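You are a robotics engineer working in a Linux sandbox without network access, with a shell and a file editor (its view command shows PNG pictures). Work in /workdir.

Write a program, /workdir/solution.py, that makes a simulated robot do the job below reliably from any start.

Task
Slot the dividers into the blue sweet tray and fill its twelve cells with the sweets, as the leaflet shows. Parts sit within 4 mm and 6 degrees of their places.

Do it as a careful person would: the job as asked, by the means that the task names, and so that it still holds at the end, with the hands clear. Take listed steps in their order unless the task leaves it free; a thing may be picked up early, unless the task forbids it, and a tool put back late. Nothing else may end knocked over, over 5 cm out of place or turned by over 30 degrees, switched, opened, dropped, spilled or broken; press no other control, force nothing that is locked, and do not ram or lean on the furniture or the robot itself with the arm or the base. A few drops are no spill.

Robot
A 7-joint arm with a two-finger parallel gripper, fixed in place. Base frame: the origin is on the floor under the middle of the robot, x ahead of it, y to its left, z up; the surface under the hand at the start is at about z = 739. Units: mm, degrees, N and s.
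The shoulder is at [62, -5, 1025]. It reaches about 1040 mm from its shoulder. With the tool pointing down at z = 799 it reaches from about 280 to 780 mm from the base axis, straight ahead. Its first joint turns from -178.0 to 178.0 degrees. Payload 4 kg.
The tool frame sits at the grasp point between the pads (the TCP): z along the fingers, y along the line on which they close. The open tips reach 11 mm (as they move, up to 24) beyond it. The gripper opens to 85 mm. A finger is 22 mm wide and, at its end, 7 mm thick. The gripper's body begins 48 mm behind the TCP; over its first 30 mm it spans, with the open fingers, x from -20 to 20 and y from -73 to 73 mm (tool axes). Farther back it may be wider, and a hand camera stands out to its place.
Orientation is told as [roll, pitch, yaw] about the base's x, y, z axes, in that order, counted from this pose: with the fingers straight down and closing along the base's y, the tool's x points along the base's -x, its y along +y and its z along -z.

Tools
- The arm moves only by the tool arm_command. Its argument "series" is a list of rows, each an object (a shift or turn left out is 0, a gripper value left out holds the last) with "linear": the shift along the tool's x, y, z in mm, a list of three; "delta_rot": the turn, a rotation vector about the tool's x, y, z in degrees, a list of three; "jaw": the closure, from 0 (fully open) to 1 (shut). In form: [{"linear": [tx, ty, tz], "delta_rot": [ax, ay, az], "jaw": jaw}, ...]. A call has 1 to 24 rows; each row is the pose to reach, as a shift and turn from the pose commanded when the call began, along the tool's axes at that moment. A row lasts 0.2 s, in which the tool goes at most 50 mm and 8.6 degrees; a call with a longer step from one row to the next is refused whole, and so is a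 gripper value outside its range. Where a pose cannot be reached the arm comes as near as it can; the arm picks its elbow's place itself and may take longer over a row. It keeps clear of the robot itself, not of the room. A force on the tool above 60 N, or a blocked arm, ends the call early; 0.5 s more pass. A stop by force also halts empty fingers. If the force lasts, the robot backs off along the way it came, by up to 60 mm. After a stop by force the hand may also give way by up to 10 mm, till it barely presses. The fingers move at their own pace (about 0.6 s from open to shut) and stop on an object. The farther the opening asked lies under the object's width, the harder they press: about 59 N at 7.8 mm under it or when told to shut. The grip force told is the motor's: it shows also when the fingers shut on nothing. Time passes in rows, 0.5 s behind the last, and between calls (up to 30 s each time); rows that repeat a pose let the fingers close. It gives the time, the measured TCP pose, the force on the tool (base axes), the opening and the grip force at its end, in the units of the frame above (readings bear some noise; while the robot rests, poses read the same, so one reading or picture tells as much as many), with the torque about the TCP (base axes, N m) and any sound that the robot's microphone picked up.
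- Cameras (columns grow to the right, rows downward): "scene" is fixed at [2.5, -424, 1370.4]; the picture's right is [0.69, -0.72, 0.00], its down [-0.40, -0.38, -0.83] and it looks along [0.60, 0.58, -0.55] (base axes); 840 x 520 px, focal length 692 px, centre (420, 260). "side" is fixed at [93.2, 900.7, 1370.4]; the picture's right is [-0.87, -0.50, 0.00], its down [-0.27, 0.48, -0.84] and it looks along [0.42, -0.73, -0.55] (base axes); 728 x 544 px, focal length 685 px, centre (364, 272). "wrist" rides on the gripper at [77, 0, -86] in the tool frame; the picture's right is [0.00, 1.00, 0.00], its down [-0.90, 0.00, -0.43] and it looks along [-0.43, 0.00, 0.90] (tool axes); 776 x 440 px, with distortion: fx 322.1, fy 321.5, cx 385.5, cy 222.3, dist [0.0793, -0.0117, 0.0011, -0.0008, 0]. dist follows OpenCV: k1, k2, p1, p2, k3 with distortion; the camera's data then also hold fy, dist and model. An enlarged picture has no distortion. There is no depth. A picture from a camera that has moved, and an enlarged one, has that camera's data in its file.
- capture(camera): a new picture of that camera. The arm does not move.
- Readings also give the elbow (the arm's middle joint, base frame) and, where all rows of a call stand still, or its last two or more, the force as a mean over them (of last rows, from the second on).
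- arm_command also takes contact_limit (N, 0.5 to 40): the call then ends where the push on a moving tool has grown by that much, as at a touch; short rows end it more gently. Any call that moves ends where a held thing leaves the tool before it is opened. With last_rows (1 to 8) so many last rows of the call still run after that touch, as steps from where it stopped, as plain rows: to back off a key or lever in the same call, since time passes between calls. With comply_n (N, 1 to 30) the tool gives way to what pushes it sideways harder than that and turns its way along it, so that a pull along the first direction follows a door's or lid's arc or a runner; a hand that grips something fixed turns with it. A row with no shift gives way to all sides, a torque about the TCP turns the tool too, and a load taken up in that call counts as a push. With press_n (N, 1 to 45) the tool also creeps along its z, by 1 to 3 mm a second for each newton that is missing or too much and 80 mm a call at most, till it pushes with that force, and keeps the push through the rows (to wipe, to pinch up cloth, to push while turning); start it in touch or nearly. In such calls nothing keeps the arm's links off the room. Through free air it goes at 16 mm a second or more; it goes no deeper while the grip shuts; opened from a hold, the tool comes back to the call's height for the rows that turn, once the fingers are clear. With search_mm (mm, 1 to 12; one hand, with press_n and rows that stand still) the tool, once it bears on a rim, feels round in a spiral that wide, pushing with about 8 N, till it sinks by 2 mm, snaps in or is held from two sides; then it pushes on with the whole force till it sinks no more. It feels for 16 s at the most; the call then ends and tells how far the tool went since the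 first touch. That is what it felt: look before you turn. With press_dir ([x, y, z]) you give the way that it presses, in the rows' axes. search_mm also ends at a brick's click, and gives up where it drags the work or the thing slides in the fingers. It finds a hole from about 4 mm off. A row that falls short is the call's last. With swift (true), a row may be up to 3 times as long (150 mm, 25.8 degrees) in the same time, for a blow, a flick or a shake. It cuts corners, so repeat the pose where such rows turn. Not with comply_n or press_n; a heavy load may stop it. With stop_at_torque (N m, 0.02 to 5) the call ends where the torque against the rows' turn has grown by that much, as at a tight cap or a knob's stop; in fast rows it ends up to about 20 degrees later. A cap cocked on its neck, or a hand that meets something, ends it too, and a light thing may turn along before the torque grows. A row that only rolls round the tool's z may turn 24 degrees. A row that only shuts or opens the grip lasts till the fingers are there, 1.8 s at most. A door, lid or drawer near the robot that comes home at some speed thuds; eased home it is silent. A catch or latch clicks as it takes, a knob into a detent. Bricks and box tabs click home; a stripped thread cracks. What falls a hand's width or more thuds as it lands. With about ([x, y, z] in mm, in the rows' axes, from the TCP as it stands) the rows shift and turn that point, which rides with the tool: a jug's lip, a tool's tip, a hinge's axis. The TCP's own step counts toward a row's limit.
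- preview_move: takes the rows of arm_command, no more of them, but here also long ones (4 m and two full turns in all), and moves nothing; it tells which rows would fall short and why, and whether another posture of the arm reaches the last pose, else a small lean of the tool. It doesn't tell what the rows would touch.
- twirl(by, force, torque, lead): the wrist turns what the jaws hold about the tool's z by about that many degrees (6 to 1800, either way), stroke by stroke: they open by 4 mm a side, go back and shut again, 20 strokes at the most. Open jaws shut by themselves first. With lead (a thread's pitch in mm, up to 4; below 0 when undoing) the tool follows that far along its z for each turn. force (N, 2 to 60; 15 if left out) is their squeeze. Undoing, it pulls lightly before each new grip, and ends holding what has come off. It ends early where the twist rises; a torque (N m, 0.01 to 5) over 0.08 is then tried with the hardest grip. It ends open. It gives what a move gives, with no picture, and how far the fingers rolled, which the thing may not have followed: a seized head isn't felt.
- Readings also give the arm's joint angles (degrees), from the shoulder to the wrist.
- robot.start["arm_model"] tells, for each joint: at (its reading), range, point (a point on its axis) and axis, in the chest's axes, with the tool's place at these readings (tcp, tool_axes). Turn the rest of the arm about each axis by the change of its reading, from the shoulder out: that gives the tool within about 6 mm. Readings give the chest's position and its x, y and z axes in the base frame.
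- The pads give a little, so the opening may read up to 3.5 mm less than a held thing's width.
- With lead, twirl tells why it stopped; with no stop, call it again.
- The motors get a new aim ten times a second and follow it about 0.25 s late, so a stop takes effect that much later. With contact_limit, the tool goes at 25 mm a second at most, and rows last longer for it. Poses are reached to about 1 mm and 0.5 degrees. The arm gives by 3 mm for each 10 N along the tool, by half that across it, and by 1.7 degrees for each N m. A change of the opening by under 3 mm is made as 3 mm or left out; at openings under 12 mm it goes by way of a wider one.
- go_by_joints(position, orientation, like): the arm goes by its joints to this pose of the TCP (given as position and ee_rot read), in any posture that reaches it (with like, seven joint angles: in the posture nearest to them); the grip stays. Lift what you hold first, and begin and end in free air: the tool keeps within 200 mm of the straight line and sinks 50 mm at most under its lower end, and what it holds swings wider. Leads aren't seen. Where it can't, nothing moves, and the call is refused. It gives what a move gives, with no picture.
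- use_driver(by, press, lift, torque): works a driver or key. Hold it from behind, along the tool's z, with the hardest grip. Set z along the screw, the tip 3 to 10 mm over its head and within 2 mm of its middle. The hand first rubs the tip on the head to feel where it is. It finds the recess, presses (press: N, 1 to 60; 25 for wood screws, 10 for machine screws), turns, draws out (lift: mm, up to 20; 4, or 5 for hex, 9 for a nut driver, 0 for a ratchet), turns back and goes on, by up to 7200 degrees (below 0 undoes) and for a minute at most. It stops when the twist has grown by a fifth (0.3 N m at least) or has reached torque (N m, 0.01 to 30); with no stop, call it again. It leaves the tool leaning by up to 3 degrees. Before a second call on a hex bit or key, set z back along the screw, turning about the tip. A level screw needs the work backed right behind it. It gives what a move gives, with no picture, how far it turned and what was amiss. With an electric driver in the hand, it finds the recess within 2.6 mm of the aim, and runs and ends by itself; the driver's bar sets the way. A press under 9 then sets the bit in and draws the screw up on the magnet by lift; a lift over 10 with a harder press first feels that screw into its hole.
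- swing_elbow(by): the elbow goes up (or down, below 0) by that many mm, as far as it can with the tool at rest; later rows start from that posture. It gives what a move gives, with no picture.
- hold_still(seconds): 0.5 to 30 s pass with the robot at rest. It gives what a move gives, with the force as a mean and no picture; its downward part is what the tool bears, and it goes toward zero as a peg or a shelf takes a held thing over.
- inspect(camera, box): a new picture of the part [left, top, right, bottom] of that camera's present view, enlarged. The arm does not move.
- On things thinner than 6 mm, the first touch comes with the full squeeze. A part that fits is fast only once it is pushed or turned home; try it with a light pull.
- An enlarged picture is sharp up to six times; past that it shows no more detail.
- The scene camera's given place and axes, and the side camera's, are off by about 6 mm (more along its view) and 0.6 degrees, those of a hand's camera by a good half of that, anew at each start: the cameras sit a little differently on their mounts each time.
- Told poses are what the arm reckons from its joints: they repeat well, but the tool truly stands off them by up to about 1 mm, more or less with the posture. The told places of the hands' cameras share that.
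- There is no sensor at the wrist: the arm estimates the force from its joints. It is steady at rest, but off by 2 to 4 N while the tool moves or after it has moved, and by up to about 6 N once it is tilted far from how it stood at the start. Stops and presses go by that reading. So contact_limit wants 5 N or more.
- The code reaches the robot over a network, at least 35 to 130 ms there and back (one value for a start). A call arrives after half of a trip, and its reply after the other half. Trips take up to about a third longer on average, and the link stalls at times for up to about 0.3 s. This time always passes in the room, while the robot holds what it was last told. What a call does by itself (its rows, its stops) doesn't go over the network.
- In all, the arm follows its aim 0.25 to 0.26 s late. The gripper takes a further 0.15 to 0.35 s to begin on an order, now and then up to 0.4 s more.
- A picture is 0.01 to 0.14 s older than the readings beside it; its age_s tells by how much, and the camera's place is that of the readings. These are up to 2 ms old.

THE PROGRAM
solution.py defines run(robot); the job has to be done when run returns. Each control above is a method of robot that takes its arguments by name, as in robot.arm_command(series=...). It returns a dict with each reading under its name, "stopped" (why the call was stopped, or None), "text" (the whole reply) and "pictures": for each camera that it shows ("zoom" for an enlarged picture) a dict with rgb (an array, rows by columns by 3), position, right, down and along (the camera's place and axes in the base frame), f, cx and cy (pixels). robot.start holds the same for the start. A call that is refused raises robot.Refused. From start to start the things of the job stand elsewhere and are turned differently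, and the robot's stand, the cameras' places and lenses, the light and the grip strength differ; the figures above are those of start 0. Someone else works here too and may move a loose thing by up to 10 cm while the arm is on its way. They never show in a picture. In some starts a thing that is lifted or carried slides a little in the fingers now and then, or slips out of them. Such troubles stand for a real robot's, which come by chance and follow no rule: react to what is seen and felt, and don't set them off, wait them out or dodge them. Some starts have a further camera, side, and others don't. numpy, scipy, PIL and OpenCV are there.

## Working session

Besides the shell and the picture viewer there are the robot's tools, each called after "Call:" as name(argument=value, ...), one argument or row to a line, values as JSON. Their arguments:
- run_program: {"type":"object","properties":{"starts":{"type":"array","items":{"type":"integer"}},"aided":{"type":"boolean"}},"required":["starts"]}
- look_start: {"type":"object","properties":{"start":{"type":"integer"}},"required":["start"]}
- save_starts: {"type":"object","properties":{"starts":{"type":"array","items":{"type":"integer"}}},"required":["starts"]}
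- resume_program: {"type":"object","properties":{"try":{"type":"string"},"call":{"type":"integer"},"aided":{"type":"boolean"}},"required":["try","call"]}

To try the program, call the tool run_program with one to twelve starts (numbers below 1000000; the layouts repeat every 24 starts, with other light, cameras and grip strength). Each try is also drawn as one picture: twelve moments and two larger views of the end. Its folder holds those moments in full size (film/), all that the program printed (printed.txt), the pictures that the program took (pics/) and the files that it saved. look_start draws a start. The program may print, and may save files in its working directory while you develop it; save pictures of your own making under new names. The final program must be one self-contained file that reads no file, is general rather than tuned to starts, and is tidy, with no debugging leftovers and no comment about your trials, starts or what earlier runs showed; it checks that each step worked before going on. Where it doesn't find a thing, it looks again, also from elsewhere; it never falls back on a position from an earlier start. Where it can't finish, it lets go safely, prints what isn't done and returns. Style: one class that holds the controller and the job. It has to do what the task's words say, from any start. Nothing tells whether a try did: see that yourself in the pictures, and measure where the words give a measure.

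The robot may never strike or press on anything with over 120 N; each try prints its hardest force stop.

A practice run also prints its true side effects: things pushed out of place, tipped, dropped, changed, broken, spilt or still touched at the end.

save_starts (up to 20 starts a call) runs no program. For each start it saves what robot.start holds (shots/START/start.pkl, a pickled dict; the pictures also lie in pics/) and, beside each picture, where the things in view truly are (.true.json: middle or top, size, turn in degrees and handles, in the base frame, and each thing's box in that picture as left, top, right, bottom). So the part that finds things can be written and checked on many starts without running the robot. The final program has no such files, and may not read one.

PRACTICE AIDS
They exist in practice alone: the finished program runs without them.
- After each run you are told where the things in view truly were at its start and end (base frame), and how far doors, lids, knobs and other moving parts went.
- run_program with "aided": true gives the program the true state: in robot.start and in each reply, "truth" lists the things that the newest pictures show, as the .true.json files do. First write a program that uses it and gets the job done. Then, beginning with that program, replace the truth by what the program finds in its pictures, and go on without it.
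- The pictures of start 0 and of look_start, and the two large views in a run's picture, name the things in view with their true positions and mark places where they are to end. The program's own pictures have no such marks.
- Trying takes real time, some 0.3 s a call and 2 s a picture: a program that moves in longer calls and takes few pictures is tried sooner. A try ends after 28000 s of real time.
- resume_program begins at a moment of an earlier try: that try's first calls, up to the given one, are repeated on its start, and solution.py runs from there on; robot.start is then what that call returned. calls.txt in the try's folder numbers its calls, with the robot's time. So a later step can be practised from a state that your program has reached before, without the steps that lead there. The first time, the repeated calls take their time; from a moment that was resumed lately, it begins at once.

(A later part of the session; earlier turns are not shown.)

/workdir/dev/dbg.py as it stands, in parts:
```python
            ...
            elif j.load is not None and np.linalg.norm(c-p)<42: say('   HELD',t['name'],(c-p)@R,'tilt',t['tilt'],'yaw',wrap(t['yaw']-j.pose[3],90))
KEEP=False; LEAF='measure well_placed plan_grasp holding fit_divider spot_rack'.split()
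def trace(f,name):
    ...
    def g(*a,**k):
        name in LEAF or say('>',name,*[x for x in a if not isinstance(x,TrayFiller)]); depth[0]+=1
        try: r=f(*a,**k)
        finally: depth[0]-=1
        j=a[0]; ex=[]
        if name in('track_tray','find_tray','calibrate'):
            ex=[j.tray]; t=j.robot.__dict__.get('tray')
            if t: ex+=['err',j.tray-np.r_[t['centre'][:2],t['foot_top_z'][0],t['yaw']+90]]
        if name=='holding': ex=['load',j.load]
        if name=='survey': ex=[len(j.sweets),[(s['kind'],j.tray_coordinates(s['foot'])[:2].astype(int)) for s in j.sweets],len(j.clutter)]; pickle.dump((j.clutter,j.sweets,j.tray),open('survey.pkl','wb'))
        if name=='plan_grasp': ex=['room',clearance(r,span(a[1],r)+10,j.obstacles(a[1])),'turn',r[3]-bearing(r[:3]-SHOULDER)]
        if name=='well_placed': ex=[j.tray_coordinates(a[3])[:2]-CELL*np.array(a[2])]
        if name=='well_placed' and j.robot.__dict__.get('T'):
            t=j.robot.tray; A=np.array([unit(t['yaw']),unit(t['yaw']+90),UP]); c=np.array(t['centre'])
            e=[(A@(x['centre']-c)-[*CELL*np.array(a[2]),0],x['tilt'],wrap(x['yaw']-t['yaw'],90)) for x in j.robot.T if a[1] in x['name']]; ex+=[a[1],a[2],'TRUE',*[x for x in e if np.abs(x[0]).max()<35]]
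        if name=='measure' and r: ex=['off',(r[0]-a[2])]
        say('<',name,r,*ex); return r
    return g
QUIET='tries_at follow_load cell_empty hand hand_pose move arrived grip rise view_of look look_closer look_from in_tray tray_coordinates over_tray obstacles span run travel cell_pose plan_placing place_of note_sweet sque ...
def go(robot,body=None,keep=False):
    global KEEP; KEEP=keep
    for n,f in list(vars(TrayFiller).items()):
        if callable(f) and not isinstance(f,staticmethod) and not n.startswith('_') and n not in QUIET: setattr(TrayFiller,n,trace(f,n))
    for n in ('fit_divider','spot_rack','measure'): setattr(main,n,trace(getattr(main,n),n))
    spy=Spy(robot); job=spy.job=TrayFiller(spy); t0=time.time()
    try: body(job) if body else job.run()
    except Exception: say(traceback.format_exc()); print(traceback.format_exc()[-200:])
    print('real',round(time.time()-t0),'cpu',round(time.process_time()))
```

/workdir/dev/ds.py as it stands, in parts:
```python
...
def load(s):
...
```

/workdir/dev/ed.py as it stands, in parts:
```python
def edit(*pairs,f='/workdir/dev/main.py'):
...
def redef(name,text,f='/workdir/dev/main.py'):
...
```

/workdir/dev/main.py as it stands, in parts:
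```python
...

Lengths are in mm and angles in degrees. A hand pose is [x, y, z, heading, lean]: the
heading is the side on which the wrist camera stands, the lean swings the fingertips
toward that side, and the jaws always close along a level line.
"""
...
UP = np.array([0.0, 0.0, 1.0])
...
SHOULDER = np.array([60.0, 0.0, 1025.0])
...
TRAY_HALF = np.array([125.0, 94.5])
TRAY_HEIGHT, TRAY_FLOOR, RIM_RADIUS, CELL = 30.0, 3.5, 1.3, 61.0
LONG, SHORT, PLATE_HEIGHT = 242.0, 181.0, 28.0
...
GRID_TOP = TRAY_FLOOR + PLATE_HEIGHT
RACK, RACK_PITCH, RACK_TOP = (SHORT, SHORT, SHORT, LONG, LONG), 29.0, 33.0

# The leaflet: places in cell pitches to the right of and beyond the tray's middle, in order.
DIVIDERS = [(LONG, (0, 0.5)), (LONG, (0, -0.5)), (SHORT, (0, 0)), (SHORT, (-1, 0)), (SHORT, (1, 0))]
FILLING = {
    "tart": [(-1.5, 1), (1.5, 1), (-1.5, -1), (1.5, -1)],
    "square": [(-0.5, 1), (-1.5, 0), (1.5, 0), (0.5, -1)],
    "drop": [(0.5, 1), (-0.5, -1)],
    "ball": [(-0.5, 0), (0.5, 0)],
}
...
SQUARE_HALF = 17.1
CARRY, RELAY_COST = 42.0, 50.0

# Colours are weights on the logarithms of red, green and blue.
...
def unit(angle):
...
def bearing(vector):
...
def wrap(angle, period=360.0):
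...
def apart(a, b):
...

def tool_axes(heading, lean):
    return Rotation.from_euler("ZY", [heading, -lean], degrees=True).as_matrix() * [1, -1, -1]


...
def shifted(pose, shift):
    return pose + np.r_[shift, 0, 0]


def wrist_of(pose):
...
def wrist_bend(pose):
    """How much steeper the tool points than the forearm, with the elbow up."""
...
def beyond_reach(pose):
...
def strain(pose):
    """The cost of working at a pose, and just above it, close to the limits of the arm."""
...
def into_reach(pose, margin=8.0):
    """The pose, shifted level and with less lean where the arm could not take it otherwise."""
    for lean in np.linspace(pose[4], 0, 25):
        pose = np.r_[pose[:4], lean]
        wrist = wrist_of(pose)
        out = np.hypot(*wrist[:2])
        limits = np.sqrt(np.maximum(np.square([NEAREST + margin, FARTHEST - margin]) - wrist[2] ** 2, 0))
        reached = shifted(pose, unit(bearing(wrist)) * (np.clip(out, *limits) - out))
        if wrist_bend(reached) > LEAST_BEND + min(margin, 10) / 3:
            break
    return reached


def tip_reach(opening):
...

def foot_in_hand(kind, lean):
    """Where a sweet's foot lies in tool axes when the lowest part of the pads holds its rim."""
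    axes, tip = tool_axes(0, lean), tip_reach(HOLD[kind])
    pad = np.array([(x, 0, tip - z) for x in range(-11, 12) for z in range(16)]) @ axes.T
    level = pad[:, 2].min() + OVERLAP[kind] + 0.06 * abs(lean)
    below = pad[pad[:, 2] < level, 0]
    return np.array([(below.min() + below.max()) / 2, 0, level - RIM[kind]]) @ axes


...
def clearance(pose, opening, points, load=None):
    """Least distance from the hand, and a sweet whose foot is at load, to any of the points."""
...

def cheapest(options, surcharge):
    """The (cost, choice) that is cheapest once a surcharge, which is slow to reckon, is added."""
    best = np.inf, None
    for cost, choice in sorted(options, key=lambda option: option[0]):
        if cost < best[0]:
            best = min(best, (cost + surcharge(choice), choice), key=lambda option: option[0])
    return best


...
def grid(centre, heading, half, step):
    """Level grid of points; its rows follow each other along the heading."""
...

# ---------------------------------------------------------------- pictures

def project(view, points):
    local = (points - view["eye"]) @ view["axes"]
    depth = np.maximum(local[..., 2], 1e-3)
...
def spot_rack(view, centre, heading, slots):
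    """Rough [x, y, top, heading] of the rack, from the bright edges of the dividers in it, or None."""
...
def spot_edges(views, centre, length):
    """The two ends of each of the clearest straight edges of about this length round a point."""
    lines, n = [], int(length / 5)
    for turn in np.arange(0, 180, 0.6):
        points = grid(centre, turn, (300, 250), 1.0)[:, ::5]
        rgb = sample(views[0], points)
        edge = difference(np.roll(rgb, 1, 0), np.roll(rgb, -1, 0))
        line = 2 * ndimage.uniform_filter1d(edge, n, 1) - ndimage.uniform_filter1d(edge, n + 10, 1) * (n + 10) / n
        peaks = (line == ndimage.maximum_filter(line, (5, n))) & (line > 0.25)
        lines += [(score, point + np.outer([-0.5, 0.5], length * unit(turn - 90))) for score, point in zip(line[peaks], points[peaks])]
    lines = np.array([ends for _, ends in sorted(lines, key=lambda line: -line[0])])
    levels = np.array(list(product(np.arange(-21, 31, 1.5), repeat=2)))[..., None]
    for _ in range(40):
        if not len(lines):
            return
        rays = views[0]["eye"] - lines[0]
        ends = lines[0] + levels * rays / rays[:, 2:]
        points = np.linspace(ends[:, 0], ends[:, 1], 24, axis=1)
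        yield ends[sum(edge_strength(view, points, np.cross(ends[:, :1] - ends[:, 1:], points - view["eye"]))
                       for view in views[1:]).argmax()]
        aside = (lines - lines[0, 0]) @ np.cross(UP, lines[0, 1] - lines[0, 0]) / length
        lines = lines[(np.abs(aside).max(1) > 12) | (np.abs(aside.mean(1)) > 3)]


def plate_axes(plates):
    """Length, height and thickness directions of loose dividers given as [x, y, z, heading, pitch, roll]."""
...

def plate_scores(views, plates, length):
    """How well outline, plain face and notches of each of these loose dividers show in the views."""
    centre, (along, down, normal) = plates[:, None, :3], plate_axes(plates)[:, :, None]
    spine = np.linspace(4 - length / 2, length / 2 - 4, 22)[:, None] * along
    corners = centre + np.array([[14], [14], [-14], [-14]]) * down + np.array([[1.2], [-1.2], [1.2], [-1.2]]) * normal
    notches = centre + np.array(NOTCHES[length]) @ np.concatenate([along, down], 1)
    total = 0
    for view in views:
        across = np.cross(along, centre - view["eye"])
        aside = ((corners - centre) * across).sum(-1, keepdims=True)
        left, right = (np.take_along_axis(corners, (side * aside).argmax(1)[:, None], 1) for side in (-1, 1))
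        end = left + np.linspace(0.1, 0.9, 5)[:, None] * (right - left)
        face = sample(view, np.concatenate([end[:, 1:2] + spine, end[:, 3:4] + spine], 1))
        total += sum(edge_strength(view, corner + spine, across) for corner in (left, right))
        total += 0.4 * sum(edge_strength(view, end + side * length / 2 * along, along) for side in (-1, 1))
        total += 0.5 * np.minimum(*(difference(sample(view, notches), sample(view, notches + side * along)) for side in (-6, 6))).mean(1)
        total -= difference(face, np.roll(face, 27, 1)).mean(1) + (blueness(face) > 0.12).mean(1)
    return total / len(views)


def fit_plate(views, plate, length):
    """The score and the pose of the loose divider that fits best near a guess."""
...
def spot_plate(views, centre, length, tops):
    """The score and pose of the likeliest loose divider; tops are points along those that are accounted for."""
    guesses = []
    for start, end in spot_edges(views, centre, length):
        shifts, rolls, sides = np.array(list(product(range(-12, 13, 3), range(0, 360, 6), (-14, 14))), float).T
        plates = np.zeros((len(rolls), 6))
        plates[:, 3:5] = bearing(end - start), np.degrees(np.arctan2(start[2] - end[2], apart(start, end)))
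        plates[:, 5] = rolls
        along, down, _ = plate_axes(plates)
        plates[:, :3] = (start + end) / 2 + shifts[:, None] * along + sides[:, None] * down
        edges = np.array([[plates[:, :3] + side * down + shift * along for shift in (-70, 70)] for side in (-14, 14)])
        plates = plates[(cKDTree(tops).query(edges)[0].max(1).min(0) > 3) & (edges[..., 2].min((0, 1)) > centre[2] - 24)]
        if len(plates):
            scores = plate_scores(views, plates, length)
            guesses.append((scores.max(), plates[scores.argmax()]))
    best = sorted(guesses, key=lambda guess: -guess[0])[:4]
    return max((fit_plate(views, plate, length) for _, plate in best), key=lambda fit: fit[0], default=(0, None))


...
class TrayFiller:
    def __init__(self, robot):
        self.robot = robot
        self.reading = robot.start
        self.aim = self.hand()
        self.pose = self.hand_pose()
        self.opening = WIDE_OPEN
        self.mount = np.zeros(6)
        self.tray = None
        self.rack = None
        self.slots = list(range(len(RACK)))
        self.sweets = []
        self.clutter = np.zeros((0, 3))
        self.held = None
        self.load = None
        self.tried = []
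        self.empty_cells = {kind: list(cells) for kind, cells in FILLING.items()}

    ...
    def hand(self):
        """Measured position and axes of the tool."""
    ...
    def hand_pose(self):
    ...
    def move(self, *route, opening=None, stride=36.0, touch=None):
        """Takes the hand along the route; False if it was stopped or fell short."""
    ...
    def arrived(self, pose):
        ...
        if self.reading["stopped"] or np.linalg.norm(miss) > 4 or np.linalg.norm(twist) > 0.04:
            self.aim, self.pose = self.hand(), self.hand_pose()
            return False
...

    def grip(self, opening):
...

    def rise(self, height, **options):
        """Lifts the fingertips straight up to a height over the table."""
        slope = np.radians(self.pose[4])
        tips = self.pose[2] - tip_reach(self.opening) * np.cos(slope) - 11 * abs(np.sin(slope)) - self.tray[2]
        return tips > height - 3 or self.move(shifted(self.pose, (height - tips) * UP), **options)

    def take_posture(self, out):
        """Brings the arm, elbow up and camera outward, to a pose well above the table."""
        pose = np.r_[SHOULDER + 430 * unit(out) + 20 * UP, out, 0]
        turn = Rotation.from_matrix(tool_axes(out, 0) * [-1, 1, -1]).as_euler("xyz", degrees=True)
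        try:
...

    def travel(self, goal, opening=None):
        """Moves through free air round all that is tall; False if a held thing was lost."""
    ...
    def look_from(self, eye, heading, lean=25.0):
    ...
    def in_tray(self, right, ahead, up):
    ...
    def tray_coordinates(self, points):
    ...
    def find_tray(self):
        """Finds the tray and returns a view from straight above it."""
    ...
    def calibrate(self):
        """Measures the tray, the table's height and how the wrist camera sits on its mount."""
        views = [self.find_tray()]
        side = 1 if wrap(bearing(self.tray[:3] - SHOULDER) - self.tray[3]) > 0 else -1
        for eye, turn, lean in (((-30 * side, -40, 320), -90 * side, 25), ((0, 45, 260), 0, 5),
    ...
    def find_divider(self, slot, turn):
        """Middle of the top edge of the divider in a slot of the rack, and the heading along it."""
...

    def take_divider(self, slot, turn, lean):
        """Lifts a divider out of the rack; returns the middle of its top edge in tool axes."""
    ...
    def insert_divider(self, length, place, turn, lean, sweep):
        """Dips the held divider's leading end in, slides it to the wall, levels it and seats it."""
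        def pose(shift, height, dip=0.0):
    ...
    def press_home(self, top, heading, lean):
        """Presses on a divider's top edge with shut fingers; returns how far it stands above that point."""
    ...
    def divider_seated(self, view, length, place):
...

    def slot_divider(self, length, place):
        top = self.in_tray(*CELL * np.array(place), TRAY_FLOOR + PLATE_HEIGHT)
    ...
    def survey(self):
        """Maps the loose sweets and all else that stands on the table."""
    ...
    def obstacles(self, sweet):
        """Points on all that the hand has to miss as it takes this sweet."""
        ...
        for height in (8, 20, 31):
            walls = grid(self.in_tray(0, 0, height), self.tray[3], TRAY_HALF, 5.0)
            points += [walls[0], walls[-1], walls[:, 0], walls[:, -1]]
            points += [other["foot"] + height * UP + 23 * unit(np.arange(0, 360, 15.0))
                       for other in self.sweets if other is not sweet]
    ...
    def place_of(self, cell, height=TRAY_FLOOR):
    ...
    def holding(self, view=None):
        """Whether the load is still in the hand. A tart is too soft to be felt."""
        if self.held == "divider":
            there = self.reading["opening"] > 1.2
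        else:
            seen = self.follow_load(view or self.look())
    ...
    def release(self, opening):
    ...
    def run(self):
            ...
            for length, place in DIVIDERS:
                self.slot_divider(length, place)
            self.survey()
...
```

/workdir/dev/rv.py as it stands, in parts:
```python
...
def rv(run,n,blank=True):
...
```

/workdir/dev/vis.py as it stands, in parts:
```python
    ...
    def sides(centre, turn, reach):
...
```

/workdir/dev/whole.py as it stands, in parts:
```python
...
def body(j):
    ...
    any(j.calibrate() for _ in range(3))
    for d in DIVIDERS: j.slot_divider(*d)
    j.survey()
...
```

View /workdir/dev/a.png

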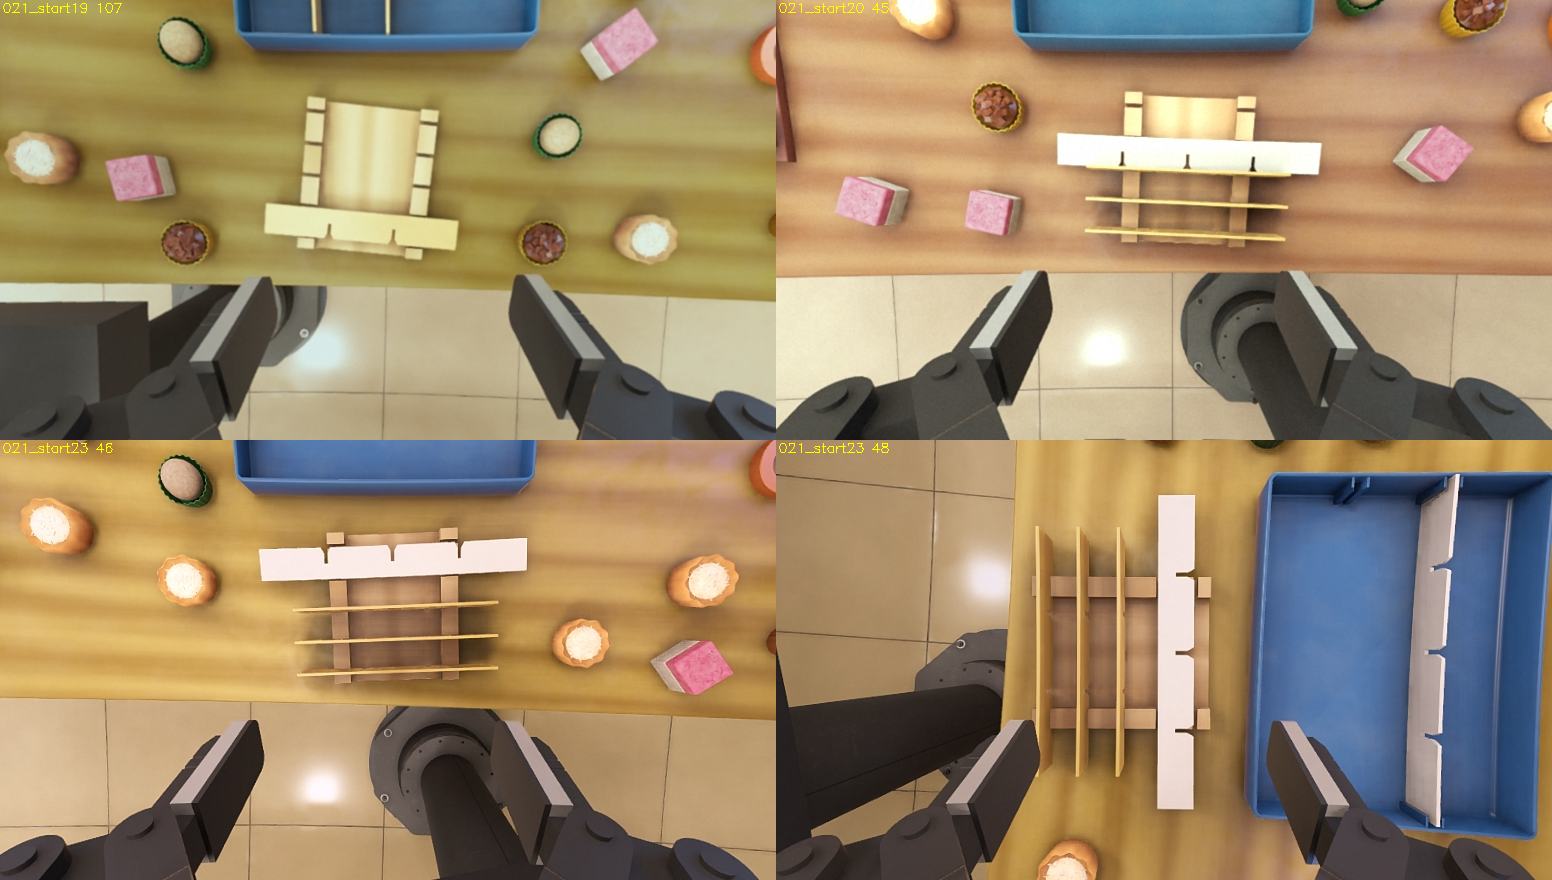

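```bash
cd /workdir/dev && cp main.py main_v3.py && python t_cell.py 019 021 | tail -8; cat > e1.py <<'EOF'
from ed import *
edit('''A hand pose is [x, y, z, heading, lean]: the
heading is the side on which the wrist camera stands, the lean swings the fingertips
toward that side, and the jaws always close along a level line.''','''A hand pose is [x, y, z, heading, lean, roll]: the
heading is the side on which the wrist camera stands, the lean swings the fingertips toward
that side, and the roll tilts the line along which the jaws close.''',
'(SHORT, (0, 0)), (SHORT, (-1, 0)), (SHORT, (1, 0))]','(SHORT, (-1, 0)), (SHORT, (0, 0)), (SHORT, (1, 0))]',
'''29.0, 33.0
''','''29.0, 33.0
RACK_HALF, RACK_FLOOR, COMB_WIDTH, COMB_TOP = (61.0, 70.0), 5.0, 17.0, 15.0
''',
'pose + np.r_[shift, 0, 0]','pose + np.r_[shift, 0, 0, 0]',
'pose = np.r_[pose[:4], lean]','pose = np.r_[pose[:4], lean, pose[5]]',
'+ 20 * UP, out, 0]','+ 20 * UP, out, 0, 0]',
'''        self.pose = self.hand_pose()
''','''        self.pose = pose_of(*self.hand())
''',
'self.aim, self.pose = self.hand(), self.hand_pose()','self.aim, self.pose = self.hand(), pose_of(*self.hand())',
'''        self.rack = None
''','''        self.side = 1
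        self.rack = None
''',
'''        self.sweets = []
        self.clutter''','''        self.slotted = []
        self.sweets = []
        self.clutter''',
'        side = 1 if wrap(bearing(self.tray','        side = self.side = 1 if wrap(bearing(self.tray',
'''            there = self.reading["opening"] > 1.2
''','''            there = self.reading["opening"] > 1.2 and self.reading["grasp_force"] > 1.5
''')
redef('hand_pose','')
redef('tool_axes','''
def tool_axes(heading, lean, roll=0.0):
    return Rotation.from_euler("ZXY", [heading, roll, -lean], degrees=True).as_matrix() * [1, -1, -1]


def pose_of(position, axes):
    heading, roll, lean = Rotation.from_matrix(axes * [1, -1, -1]).as_euler("ZXY", degrees=True)
    out = bearing(position - SHOULDER)
    return np.r_[position, out + wrap(heading - out), -lean, roll]
''')
redef('pose_at','''
def pose_at(point, heading, lean, spot, roll=0.0):
    """The hand pose that puts a spot, given in tool axes, at a point."""
    return np.r_[point - tool_axes(heading, lean, roll) @ spot, heading, lean, roll]


def pose_along(point, direction, spot, tilt=0.0):
    """The pose with a spot at a point, the tool's x in a direction and the fingers tilted about that."""
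    y = unit(bearing(direction) - 90)
    axes = np.column_stack([direction, y, np.cross(direction, y)]) @ Rotation.from_euler("x", tilt, degrees=True).as_matrix()
    return pose_of(point - axes @ spot, axes)
''')
redef('rise','''
    def rise(self, height, **options):
        """Lifts the fingertips straight up to a height over the table."""
        corner = np.array([11, self.opening / 2 + 7, tip_reach(self.opening)])
        tips = self.pose[2] - np.abs(tool_axes(*self.pose[3:])[2]) @ corner - self.tray[2]
        return tips > height - 3 or self.move(shifted(self.pose, (height - tips) * UP), **options)
''')
EOF
python e1.py; cat > t_geo.py <<'EOF'
from rv import *
class R: start={'ee_rot':[0,0,0],'position':[400,0,1000]}
for d in sorted(glob.glob('../runs/019_*')+glob.glob('../runs/021_*'),key=lambda s:int(s.split('start')[-1])):
    j=TrayFiller(R)
    try: j.clutter,j.sweets,j.tray=pickle.load(open(d+'/survey.pkl','rb'))
    except Exception: j.tray=pickle.load(open(sorted(glob.glob(d+'/v3?.pkl'))[0],'rb'))['tray']
    off=wrap(bearing(j.tray[:3]-SHOULDER)-j.tray[3]); side=np.sign(off)
    c=j.tray_coordinates(j.clutter); c=c[(abs(c[:,0])<70)&(c[:,2]>25)&(c[:,1]>0)]
    out=[]
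    for u in (0,8):
      for roll in (55,60):
        p=pose_at(j.in_tray(u*side,0,34.5),j.tray[3],0,np.array([0,0,38]),roll*side); z=tool_axes(*p[3:])[:,2]
        out+=[min(clearance(shifted(p,-b*z),42,j.obstacles(None)) for b in (0,20))]
    print(d[-7:],round(off),round(apart(j.tray,SHOULDER)),'z.u',(z@unit(j.tray[3]-90)*side).round(1),'str',round(np.linalg.norm(wrist_of(p))),'bend',round(wrist_bend(p)),np.array(out).round(1),'leaf v',c[:,1].min(initial=999).round())
EOF
python t_geo.py
```

```text
tart 74 err [0.67 2.18] seed [0.45 3.22] [] []
square 82 err [0.76 1.77] seed [2.24 5.38] [] [('_start0', '209'), ('_start1', '211'), ('start10', '245'), ('start11', '276'), ('_start2', '276'), ('_start2', '308'), ('_start3', '464'), ('_start4', '255'), ('_start7', '299'), ('_start9', '247'), ('start12', '229'), ('start12', '267'), ('start13', '413'), ('start14', '304'), ('start15', '238'), ('start16', '312'), ('start16', '352'), ('start17', '616'), ('start17', '654'), ('start18', '270'), ('start21', '240'), ('start22', '266')]
drop 39 err [0.71 1.74] seed [0.25 4.66] [] [('_start0', '273'), ('_start1', '275'), ('start10', '309'), ('_start2', '340'), ('_start3', '562'), ('_start7', '367'), ('_start9', '311'), ('start12', '305'), ('start13', '490'), ('start15', '314'), ('start16', '391'), ('start17', '694'), ('start18', '545'), ('start21', '317')]
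ball 38 err [0.95 1.97] seed [1.74 4.5 ] [] []
_start0 12 634 z.u -0.9 str 649 bend 75 [11.1  2.   6.5  0. ] leaf v 134.0
_start1 24 680 z.u -0.9 str 629 bend 52 [11.1  2.   6.5  0. ] leaf v 155.0
_start2 7 677 z.u -0.9 str 713 bend 96 [11.1  2.   6.5  0. ] leaf v 132.0
_start3 18 667 z.u -0.9 str 646 bend 66 [11.1  2.   6.5  0. ] leaf v 172.0
_start4 -2 661 z.u -0.9 str 723 bend 106 [11.1  2.   6.5  0. ] leaf v 149.0
_start5 7 623 z.u -0.9 str 664 bend 85 [11.1  2.   6.5  0. ] leaf v 157.0Traceback (most recent call last):
  File "/workdir/dev/t_geo.py", line 5, in <module>
    try: j.clutter,j.sweets,j.tray=pickle.load(open(d+'/survey.pkl','rb'))
                                               ~~~~^^^^^^^^^^^^^^^^^^^^^^
FileNotFoundError: [Errno 2] No such file or directory: '../runs/019_start6/survey.pkl'

During handling of the above exception, another exception occurred:

Traceback (most recent call last):
  File "/workdir/dev/t_geo.py", line 6, in <module>
    except Exception: j.tray=pickle.load(open(sorted(glob.glob(d+'/v3?.pkl'))[0],'rb'))['tray']
                                              ~~~~~~~~~~~~~~~~~~~~~~~~~~~~~~~^^^
IndexError: list index out of range
```

```bash
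cd /workdir/dev && cat t_cell.py; sed -i "s#sorted(glob.glob(d+'/v3?.pkl'))\[0\]#d+'/v'+str(sorted(int(f.split('/v')[-1][:-4]) for f in glob.glob(d+'/v*.pkl'))[-1])+'.pkl'#" t_geo.py; python t_geo.py | awk '{print $1,$2,$3,$7,$9,$NF}' | tr '\n' ';'
```

```text
from rv import *
import re
from multiprocessing import Pool
def one(d):
    cur=None; o=[]
    for l in open(d+'/log.txt'):
        m=re.search(r'> settle (\w+) \((\S+) (\S+)\)',l)
        if m: cur=(m[1],float(m[2]),float(m[3]))
        if '< settle' in l or 'FAIL' in l: cur=None
        m=re.search(r'#(\d+) capture',l)
        if m and cur:
            v,dd=rv(d.split('/')[-1],int(m[1])); j=TrayFiller.__new__(TrayFiller); j.tray=dd['tray']
            T=[x for x in dd['truth'] if cur[0] in x['name'] and apart(x['centre'],j.place_of(cur[1:]))<15]
            c=j.cell_content(v,cur[1:]); f=None if c is None else measure(v,cur[0],c)
            e=[j.cell_content(v,b) is None for b in FILLING['ball'] if cur[0]!='ball' and apart(j.place_of(b),v['eye'])<75]
            o.append((cur[0],d[-7:],m[1],f is not None,np.nan if not(T and f) else apart(f[0],np.array(T[0]['centre'])),np.nan if not f else apart(f[0],c),all(e)))
    return o
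R=sum(Pool(2).map(one,[r for a in sys.argv[1:] for r in sorted(glob.glob(f'/workdir/runs/{a}_start*'))]),[])
for k in MARKS:
    S=[r for r in R if r[0]==k]; print(k,len(S),'err',np.nanpercentile([r[4] for r in S],[50,100]),'seed',np.nanpercentile([r[5] for r in S],[50,100]),[r[1:3] for r in S if not r[3]],[r[1:3] for r in S if not r[6]])
_start0 12 634 649 75 134.0;_start1 24 680 629 52 155.0;_start2 7 677 713 96 132.0;_start3 18 667 646 66 172.0;_start4 -2 661 723 106 149.0;_start5 7 623 664 85 157.0;_start6 13 630 643 73 999.0;_start7 17 709 690 74 171.0;_start8 15 655 654 73 999.0;_start9 19 680 653 64 138.0;start10 29 660 583 37 165.0;start11 5 613 664 88 168.0;start12 12 606 622 72 195.0;start13 22 709 663 60 166.0;start14 19 691 664 65 148.0;start15 24 663 615 50 124.0;start16 10 616 646 79 130.0;start17 22 675 632 56 150.0;start18 10 698 714 92 143.0;start19 -34 681 574 23 999.0;start20 25 697 639 51 999.0;start21 16 584 585 63 159.0;start22 -18 629 615 62 148.0;start23 16 627 623 66 999.0;
```

```bash
cd /workdir/dev && cat > e2.py <<'EOF'
from ed import *
redef('take_divider','''
    def take_divider(self, slot, lean):
        """Lifts a divider out of the rack."""
        for _ in range(4):
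            pose = pose_at(*self.find_divider(slot, 90.0 * self.side), lean, edge_in_hand(lean))
            self.travel(shifted(pose, 35 * UP), opening=16)
            if self.move(pose, touch=8) and self.pinch_divider(0, edge_in_hand(lean)):
                self.move(shifted(pose, 45 * UP), stride=12)
                return
            self.release(16)
        raise RuntimeError("a divider could not be taken from the rack")

    def pinch_divider(self, opening, load):
        self.grip(opening)
        self.held, self.load = "divider", load
        return self.holding()
''')
redef('slot_divider','''
    def let_go_of_divider(self):
        """Opens and lifts the hand; False if the divider clung to a pad and is in the hand again."""
        load = self.load
        self.release(16)
        return not self.pinch_divider(0, load)

    def slot_divider(self, length, place):
        top, turn = self.place_of(place, GRID_TOP), 90.0 * self.side * (length == LONG)
        lean = min(range(0, 31, 2), key=lambda lean: beyond_reach(
            pose_at(top + 25 * UP + 8 * unit(bearing(top - SHOULDER)), self.tray[3] + turn, lean - 4, np.zeros(3))))
        self.take_divider(self.slots[-1], lean)
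        self.slots.pop()
        for attempt in range(7):
            sweep = 2.0 if self.held and not attempt else 3.5
            if not self.held:
                self.retrieve_divider(length, lean)
            if self.insert_divider(length, place, turn, lean, sweep) and self.let_go_of_divider():
                top = self.place_of(place, GRID_TOP) - 15 * (length == LONG) * unit(self.tray[3] + turn)
                if self.press_home(top, self.tray[3] + turn, lean) < 3 and self.divider_seated(self.find_tray(), length, place):
                    self.slotted.append((length, place))
                    return
            elif self.held:
                self.rise(62, stride=10)
                if attempt % 2 and self.held:
                    self.lay_on_tray(self.in_tray(0, CROSSWISE, GRID_TOP + 1), -lean, 57 * self.side)
        raise RuntimeError("a divider does not go into its slots")

    # ------------------------------------------------------------ a divider that has fallen

    def standing_edges(self):
        """Points along the top edges of the dividers that stand in the rack and in the tray."""
        edges = [line(self.rack[:3] + RACK_PITCH * (slot - 2) * unit(self.rack[3]), self.rack[3] + 90, RACK[slot])
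                 for slot in self.slots]
        return np.vstack(edges + [line(self.place_of(place, GRID_TOP), self.tray[3] + 90 * (length == LONG), length)
                                  for length, place in self.slotted])

    def look_round(self, point, heading, height):
        """Three views of a point from different sides."""
        right, ahead = unit(heading - 90), unit(heading)
        right *= np.sign(right @ (SHOULDER - point))
        return [self.look_from(point + height * (UP + aside * right + beyond * ahead), heading, 20 - 50 * beyond)
                for aside, beyond in ((0, 0), (0.2, 0.35), (0.2, -0.35))]

    def find_plate(self, length, guess):
        """The pose of the loose divider: near a guess, else where a search finds it."""
        def guesses():
            yield guess
            for right, ahead in ((0, -150), (0, -30), (130, -130), (-130, -130)):
                centre = self.in_tray(right, ahead, 20)
                yield spot_plate(self.look_round(centre, self.tray[3], 290), centre, length, self.standing_edges())

        self.find_tray()
        for plate in guesses():
            if plate is not None:
                out = bearing(plate[:3] - SHOULDER)
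                score, plate = fit_plate(self.look_round(plate[:3], out + wrap(plate[3] + 90 - out, 180), 220), plate, length)
                if score > 1.5:
                    return plate
        raise RuntimeError("a divider that has fallen was not found")

    def surroundings(self, plate, length):
        """Points on all that stands round a loose divider, and on the floors under it."""
        def on_rack(shift, half, height):
            centre = np.r_[self.rack[:2], self.tray[2] + height] + shift * unit(self.rack[3] + 90)
            return grid(centre, self.rack[3], half, 4.25).reshape(-1, 3)

        base = on_rack(0, RACK_HALF, RACK_FLOOR)
        combs = [on_rack(end * (RACK_HALF[0] - COMB_WIDTH / 2), (COMB_WIDTH / 2, RACK_HALF[1]), COMB_TOP) for end in (-1, 1)]
        known = np.vstack([base, self.standing_edges(), plate_outline(plate, length)])
        self.clutter = self.clutter[cKDTree(known[:, :2]).query(self.clutter[:, :2])[0] > 20]
        things = [self.obstacles(None), *combs, base - 4 * UP, self.standing_edges(), self.standing_edges() - 12 * UP,
                  frame(self.in_tray(0, 0, 15), self.tray[3], TRAY_HALF - 3)]
        floors = [base, grid(self.in_tray(0, 0, TRAY_FLOOR), self.tray[3], TRAY_HALF, 5.0),
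                  grid(np.r_[plate[:2], self.tray[2]], 0.0, (140, 140), 5.0)]
        return np.vstack(things), np.vstack([floor.reshape(-1, 3) for floor in floors])

    def plan_face_grasp(self, plate, length, points):
        """The cost, pose and opening for taking a loose divider by its faces, which tips it up on its lower edge."""
        along, down, _ = plate_axes(plate)
        options = []
        for end, shift, tilt in product((-1, 1), np.arange(-60, 61, 10), np.linspace(-57, 57, 13)):
            foot = plate[:3] + shift * along + PLATE_HEIGHT / 2 * down
            pose = pose_along(foot, end * along, np.array([0, 0, PLATE_HEIGHT + 10]), tilt)
            _, across, ahead = tool_axes(*pose[3:]).T
            tip = np.degrees(np.arctan2(down @ across, down @ ahead))
            if abs(tip) < 5 or (abs(tip) < 42 and ahead[2] < down[2]):
                pose = shifted(pose, -2 * np.clip(tip / 30, -1, 1) * across * -1)
                options.append((strain(pose) + 0.2 * abs(tip) + 0.1 * abs(tilt) + 0.1 * abs(shift),
                                (pose, 13 + 2 * PLATE_HEIGHT * abs(down @ across))))
        return cheapest(options, lambda grasp: pinching(
            min(clearance(shifted(grasp[0], -back * tool_axes(*grasp[0][3:])[:, 2]), grasp[1], points) for back in (0, 16))))

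    def plan_edge_grasp(self, plate, length, points):
        """The cost, pose and opening for taking a loose divider by its edges, its top toward the robot's side."""
        along, down, _ = plate_axes(plate)
        along = along * np.sign(self.side * np.cross(along, down)[2])
        depth, opening = PLATE_HEIGHT / 2 * abs(down[2]) + 4, PLATE_HEIGHT * np.hypot(*down[:2]) + 7
        options = []
        for shift in np.linspace(10 - length / 2, length / 2 - 10, 15):
            pose = pose_along(plate[:3] + shift * along, along, np.array([0, 0, tip_reach(opening) - depth]))
            laying = pose_at(self.in_tray(0, CROSSWISE + shift, GRID_TOP + 35), self.tray[3], 0, np.zeros(3))
            options.append((0.1 * strain(pose) + 5 * (beyond_reach(pose) + beyond_reach(laying)) + 0.15 * abs(shift), (pose, opening)))
        return cheapest(options, lambda grasp: pinching(clearance(*grasp, points)))

    def plan_drag(self, plate, length, points):
        """The pose of the shut fingertips on a loose divider and the shift that brings it into the open."""
        along, down, _ = plate_axes(plate)
        outline, level = plate_outline(plate, length), np.array([unit(plate[3]), unit(plate[3] + 90)])
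        in_the_way = cKDTree(points[points[:, 2] > outline[:, 2].min() + 4, :2])
        options = []
        for shift in np.array(list(product((0, -30, 30, -60, 60), (0, -10, 10, -20, 20)))[1:]) @ level:
            moved = np.r_[plate[:3] + shift, plate[3:5], 180 * round(plate[5] / 180)]
            blocked = np.mean(in_the_way.query((outline + shift)[:, :2])[0] < 2)
            options.append((self.plan_edge_grasp(moved, length, points)[0] + 0.3 * np.linalg.norm(shift) + 600 * blocked, shift))
        shift = cheapest(options, lambda shift: -0.2 * shift @ unit(self.tray[3]))[1]
        out = bearing(plate[:3] - SHOULDER)
        poses = [(abs(aside), pose_at(plate[:3] + aside * down, out + wrap(plate[3] - out, 180), 0, np.array([0, 0, tip_reach(0)])))
                 for aside in (0, -3, 3, -6, 6)]
        return cheapest(poses, lambda pose: pinching(clearance(pose, 0, points)))[1], shift

    def take_by_faces(self, plate, pose, opening, lean):
        """Picks a loose divider up, stands it across the tray and takes it anew, as out of the rack."""
        axes = tool_axes(*pose[3:])
        before = shifted(pose, -16 * axes[:, 2])
        self.travel(into_reach(shifted(before, 75 * UP)), opening=opening)
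        self.move(shifted(before, 35 * UP), before, pose, touch=9, stride=5)
        foot = np.array([(plate[:3] - self.pose[:3]) @ axes[:, 0], 0, PLATE_HEIGHT + 10])
        if np.linalg.norm((self.pose - pose)[:3]) > 5 or not self.pinch_divider(0, foot):
            return False
        stand = self.in_tray(30 * self.side, CROSSWISE, GRID_TOP)
        pose = pose_at(stand, self.tray[3], 0, foot)
        if not (self.move(into_reach(shifted(self.pose, 50 * UP), -5), stride=12) and self.travel(shifted(pose, 20 * UP))):
            return False
        self.move(pose, touch=6, stride=4)
        if not self.held:
            return False
        self.held = self.load = None
        self.grip(13)
        pose = pose_at(stand + PLATE_HEIGHT * UP, self.tray[3], lean, edge_in_hand(lean))
        return self.move(pose, stride=8) and self.pinch_divider(0, edge_in_hand(lean)) and self.move(shifted(pose, 20 * UP), stride=12)

    def take_by_edges(self, plate, pose, opening):
        """Picks a loose divider up and lays it across the tray; returns where it lies there, or None."""
        self.travel(into_reach(shifted(pose, 45 * UP), -5), opening=opening)
        if not self.move(pose, touch=6, stride=4):
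            self.move(shifted(self.pose, UP))
        middle = (plate[:3] - self.pose[:3]) @ tool_axes(*pose[3:])
        if self.pinch_divider(opening - 9.5, middle) and self.move(into_reach(shifted(pose, 50 * UP), -5), stride=12):
            return self.lay_on_tray(self.in_tray(PLATE_HEIGHT / 2 * self.side, CROSSWISE, GRID_TOP + 2), 0, 0)
        return None

    def lay_on_tray(self, point, lean, roll):
        """Lays the held divider flat across the tray, where a finger gets under it; returns its pose or None."""
        pose = pose_at(point, self.tray[3], lean, self.load, roll)
        if not self.travel(into_reach(shifted(pose, (20 + abs(roll) / 2) * UP), -5)):
            return None
        self.move(pose, touch=7, stride=4)
        self.release(42)
        return np.r_[self.in_tray(PLATE_HEIGHT / 2 * self.side, CROSSWISE, GRID_TOP + 1), self.tray[3], 0, 90 - 90 * self.side]

    def drag(self, pose, shift):
        self.travel(shifted(pose, 40 * UP), opening=0)
        self.move(shifted(pose, -5 * UP), touch=5, stride=3)
        self.move(shifted(self.pose, shift), touch=12, stride=3)

    def retrieve_divider(self, length, lean):
        """Gets a divider that has fallen back into the hand, upright."""
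        self.survey()
        guess = None
        for _ in range(12):
            plate, guess = self.find_plate(length, guess), None
            things, floors = self.surroundings(plate, length)
            by_faces = self.plan_face_grasp(plate, length, np.vstack([things, floors]))
            by_edges = self.plan_edge_grasp(plate, length, things)
            if by_faces[0] < NO_ROOM:
                if self.take_by_faces(plate, *by_faces[1], lean):
                    return
            elif by_edges[0] < NO_ROOM and abs(plate_axes(plate)[1][2]) < 0.6:
                guess = self.take_by_edges(plate, *by_edges[1])
            else:
                self.drag(*self.plan_drag(plate, length, things))
            self.release(max(self.opening, 16) if self.held else self.opening)
        raise RuntimeError("a divider that has fallen could not be picked up")
''')
edit('''def foot_in_hand(kind, lean):''','''def edge_in_hand(lean):
    """Where the middle of a held divider's top edge lies in tool axes."""
    return np.array([7 * np.sin(np.radians(lean)), 0, 14 - 7 * np.cos(np.radians(lean))])


def foot_in_hand(kind, lean):''',
'''def cheapest(options''','''def pinching(room):
    """The cost of so little room where there is no choice but to reach in."""
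    return 4 * max(6 - room, 0) + NO_ROOM * (room < 1.5)


def cheapest(options''',
'''

# ---------------------------------------------------------------- pictures
''','''

def line(centre, direction, length):
    return grid(centre, direction, (0, length / 2), 2.0)[:, 0]


def frame(centre, heading, half):
    points = grid(centre, heading, half, 1.0)
    return np.vstack([points[0], points[-1], points[:, 0], points[:, -1]])[::4]


# ---------------------------------------------------------------- pictures
''',
'''def plate_scores(''','''def plate_outline(plate, length):
    spots = np.array(list(product(np.linspace(-length / 2, length / 2, 40), (-PLATE_HEIGHT / 2, 0, PLATE_HEIGHT / 2))))
    return plate[:3] + spots @ plate_axes(plate)[:2]


def plate_scores(''',
'''            walls = grid(self.in_tray(0, 0, height), self.tray[3], TRAY_HALF, 5.0)
            points += [walls[0], walls[-1], walls[:, 0], walls[:, -1]]
''','''            points.append(frame(self.in_tray(0, 0, height), self.tray[3], TRAY_HALF))
''',
'"""The score and pose of the likeliest loose divider; tops','"""The pose of the likeliest loose divider or None; tops',
'default=(0, None))\n','default=(0, None))[1]\n',
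'CARRY, RELAY_COST = 42.0, 50.0\n','CARRY, RELAY_COST, NO_ROOM = 42.0, 50.0, 100.0\nCROSSWISE = -10.0\n',
'self.slot_divider(length, place)','self.slot_divider(length, (self.side * place[0], place[1]))',
'shifted(pose, -2 * np.clip(tip / 30, -1, 1) * across * -1)','shifted(pose, 2 * np.clip(tip / 30, -1, 1) * across)',
'''                    self.lay_on_tray(self.in_tray(0, CROSSWISE, GRID_TOP + 1), -lean, 57 * self.side)''',
'''                    self.load = self.load - PLATE_HEIGHT * tool_axes(0, lean)[2]
                    self.lay_on_tray(self.in_tray(0, CROSSWISE, GRID_TOP + 1), lean, 57 * self.side)''',
'''        line = 2 * ndimage.uniform_filter1d(edge, n, 1) - ndimage.uniform_filter1d(edge, n + 10, 1) * (n + 10) / n
        peaks = (line == ndimage.maximum_filter(line, (5, n))) & (line > 0.25)''','''        line = 2 * ndimage.uniform_filter1d(edge, n, 1) - ndimage.uniform_filter1d(edge, n + 10, 1) * (n + 10) / n
        peaks = (line == ndimage.maximum_filter(line, (5, n))) & (line > 0.25)''')
s=open('main.py').read().replace('def line(centre','def row(centre').replace('[line(self.','[row(self.'); open('main.py','w').write(s)
edit("LEAF='measure","LEAF='plan_face_grasp spot_plate pinch_divider let_go_of_divider measure","QUIET='tries_at","QUIET='standing_edges look_round surroundings plan_edge_grasp tries_at",
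"('fit_divider','spot_rack','measure')","('fit_divider','spot_rack','measure','fit_plate')","LEAF='plan_face","LEAF='fit_plate plan_face",
"        if name=='measure' and r:","""        if name=='find_plate' and j.robot.__dict__.get('T'):
            t=min((t for t in j.robot.T if 'divider' in t['name']),key=lambda t:np.linalg.norm(t['centre']-r[:3])+abs(wrap(t['yaw']-r[3],180))); ex=['tray',j.tray_coordinates(r[:3]),'err',r[:3]-t['centre'],wrap(r[3]-t['yaw'],180),'tilt',t['tilt']]
        if name=='measure' and r:""",f='/workdir/dev/dbg.py')
EOF
python e2.py && cat > div.py <<'EOF'
import sys; sys.path.insert(0,'/workdir/dev')
def body(j):
    from dbg import FILLING, DIVIDERS, say
    any(j.calibrate() for _ in range(3))
    for l,p in DIVIDERS: j.slot_divider(l,(j.side*p[0],p[1]))
def run(robot):
    import dbg; dbg.go(robot,body,True)
EOF
sed -i 's/for d in DIVIDERS: j.slot_divider(\*d)/for l,p in DIVIDERS: j.slot_divider(l,(j.side*p[0],p[1]))/' whole.py
cat > t_rec.py <<'EOF'
from rv import *
class R: start={'ee_rot':[0,0,0],'position':[400,0,1000]}
for run,ns,nslot in (('021_start19',(107,116,125,110),0),('021_start20',(45,47,49,43),3),('021_start23',(46,53,61,48),3)):
    V=[rv(run,n)[0] for n in ns]; d=rv(run,ns[0])[1]; j=TrayFiller(R); j.tray=d['tray']; j.side=int(np.sign(wrap(bearing(j.tray[:3]-SHOULDER)-j.tray[3])))
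    for n in sorted(int(f.split('/v')[-1][:-4]) for f in glob.glob(f'../runs/{run}/v*.pkl'))[6:9]:
        j.rack=spot_rack(rv(run,n)[0],j.in_tray(0,-205,RACK_TOP),j.tray[3],j.slots)
        if j.rack is not None: break
    j.slots=j.slots[:nslot]; j.slotted=[(l,(j.side*p[0],p[1])) for l,p in DIVIDERS[:4-nslot]]; L=RACK[nslot]
    plate=spot_plate(V,j.in_tray(0,-150,20),L,j.standing_edges())
    for plate in (plate,np.r_[j.in_tray(14*j.side,CROSSWISE,GRID_TOP+1),j.tray[3],0,90-90*j.side]):
        t0=time.time(); th,fl=j.surroundings(plate,L); print(run,j.side,plate,len(th),len(fl),'down.u',plate_axes(plate)[1]@unit(j.tray[3]-90))
        print('  face',j.plan_face_grasp(plate,L,np.vstack([th,fl]))); e=j.plan_edge_grasp(plate,L,th); print('  edge',e,'y.down',tool_axes(*e[1][0][3:])[:,1]@plate_axes(plate)[1]); print('  drag',j.plan_drag(plate,L,th),time.time()-t0)
EOF
python t_rec.py
```

```text
021_start19 -1 [413.03 314.36 750.52  -4.18  -0.1  184.75] 3090 6258 down.u -0.09375640393682604
  face (np.float64(137.92677194592312), (array([413.92, 327.05, 776.51,  -4.3 ,   0.15, -47.5 ]), np.float64(47.28648226822559)))
  edge (np.float64(0.2755131792718893), (array([413.  , 314.37, 768.41,  -4.18,   0.1 ,   0.  ]), np.float64(34.90395553974105))) y.down 0.9965698298762549
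  drag (array([413.03, 314.36, 774.76,  -4.18,   0.  ,   0.  ]), array([0.73, 9.97, 0.  ])) 0.6987900733947754
021_start19 -1 [418.38 560.26 766.55  91.22   0.   180.  ] 3090 6258 down.u 0.9999999999999999
  face (np.float64(14.597759422088128), (array([401.39, 569.9 , 788.92,  91.22,  -0.  , -57.  ]), np.float64(43.49978596084152)))
  edge (np.float64(10.202966763228334), (array([418.38, 560.26, 785.59,  91.22,  -0.  ,   0.  ]), np.float64(35.0))) y.down 0.9999999999999998
  drag (array([418.38, 560.26, 790.79,  91.22,   0.  ,   0.  ]), array([10.  ,  0.21,  0.  ])) 0.4617753028869629
021_start20 1 [549.53 172.49 754.11  76.2    0.39 184.  ] 3028 6258 down.u 0.037843067572632665
  face (np.float64(651.3509962122166), (array([551.55, 233.96, 779.87,  76.63,  -0.58, -47.5 ]), np.float64(47.864082268242626)))
  edge (np.float64(16.356975889628366), (array([ 549.56,  172.61,  772.18, -103.8 ,    0.39,    0.  ]), np.float64(34.931941935226284))) y.down -0.9975692406471576
  drag (array([555.34, 171.06, 777.93,  76.2 ,   0.  ,   0.  ]), array([19.42, -4.77,  0.  ])) 0.5147218704223633
021_start20 1 [726.84 144.83 769.92 -11.65   0.     0.  ] 3028 6258 down.u -1.0
  face (np.float64(12.300812486794966), (array([723.45, 128.39, 792.3 , -11.65,  -0.  ,  57.  ]), np.float64(43.4997859608415)))
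  edge (np.float64(0.14341809153075383), (array([726.84, 144.83, 788.97, -11.65,  -0.  ,   0.  ]), np.float64(35.0))) y.down -1.0
  drag (array([726.84, 144.83, 794.16, -11.65,   0.  ,   0.  ]), array([-2.02, -9.79,  0.  ])) 0.2946584224700928
021_start23 1 [533.25  58.1  752.51  79.2    0.01   3.39] 3028 6258 down.u 0.0405541310744542
  face (np.float64(254.66223059520286), (array([538.51,  -3.98, 775.72,  79.18,  -0.02,  57.  ]), np.float64(46.2271461070714)))
  edge (np.float64(0.4331445429102659), (array([533.25,  58.1 , 770.73,  79.2 ,  -0.01,   0.  ]), np.float64(34.95087389147106))) y.down -0.9982454960876267
  drag (array([533.25,  58.1 , 776.75,  79.2 ,   0.  ,   0.  ]), array([ 9.82, -1.87,  0.  ])) 0.6075212955474854
021_start23 1 [673.17  19.02 768.2  -13.13   0.     0.  ] 3028 6258 down.u -1.0
  face (np.float64(12.978272639575682), (array([669.36,   2.68, 790.57, -13.13,   0.  ,  57.  ]), np.float64(43.49978596084152)))
  edge (np.float64(0.08945994281073302), (array([673.17,  19.02, 787.24, -13.13,  -0.  ,   0.  ]), np.float64(35.0))) y.down -1.0
  drag (array([673.17,  19.02, 792.44, -13.13,   0.  ,   0.  ]), array([-2.27, -9.74,  0.  ])) 0.2890465259552002
```

```bash
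cd /workdir/dev && python - <<'EOF'
from ed import *
edit('''            options.append((0.1 * strain(pose) + 5 * (beyond_reach(pose) + beyond_reach(laying)) + 0.15 * abs(shift), (pose, opening)))
        return cheapest(options, lambda grasp: pinching(clearance(*grasp, points)))''','''            options.append((0.1 * strain(pose) + 5 * (beyond_reach(pose) + beyond_reach(laying)) + 0.15 * abs(shift), (pose, opening)))
        return cheapest(options, lambda grasp: pinching(min(clearance(grasp[0], opening - shut, points) for shut in (0, 7))))''')
EOF
cp div.py ../solution.py
```

```text
(no output)
```

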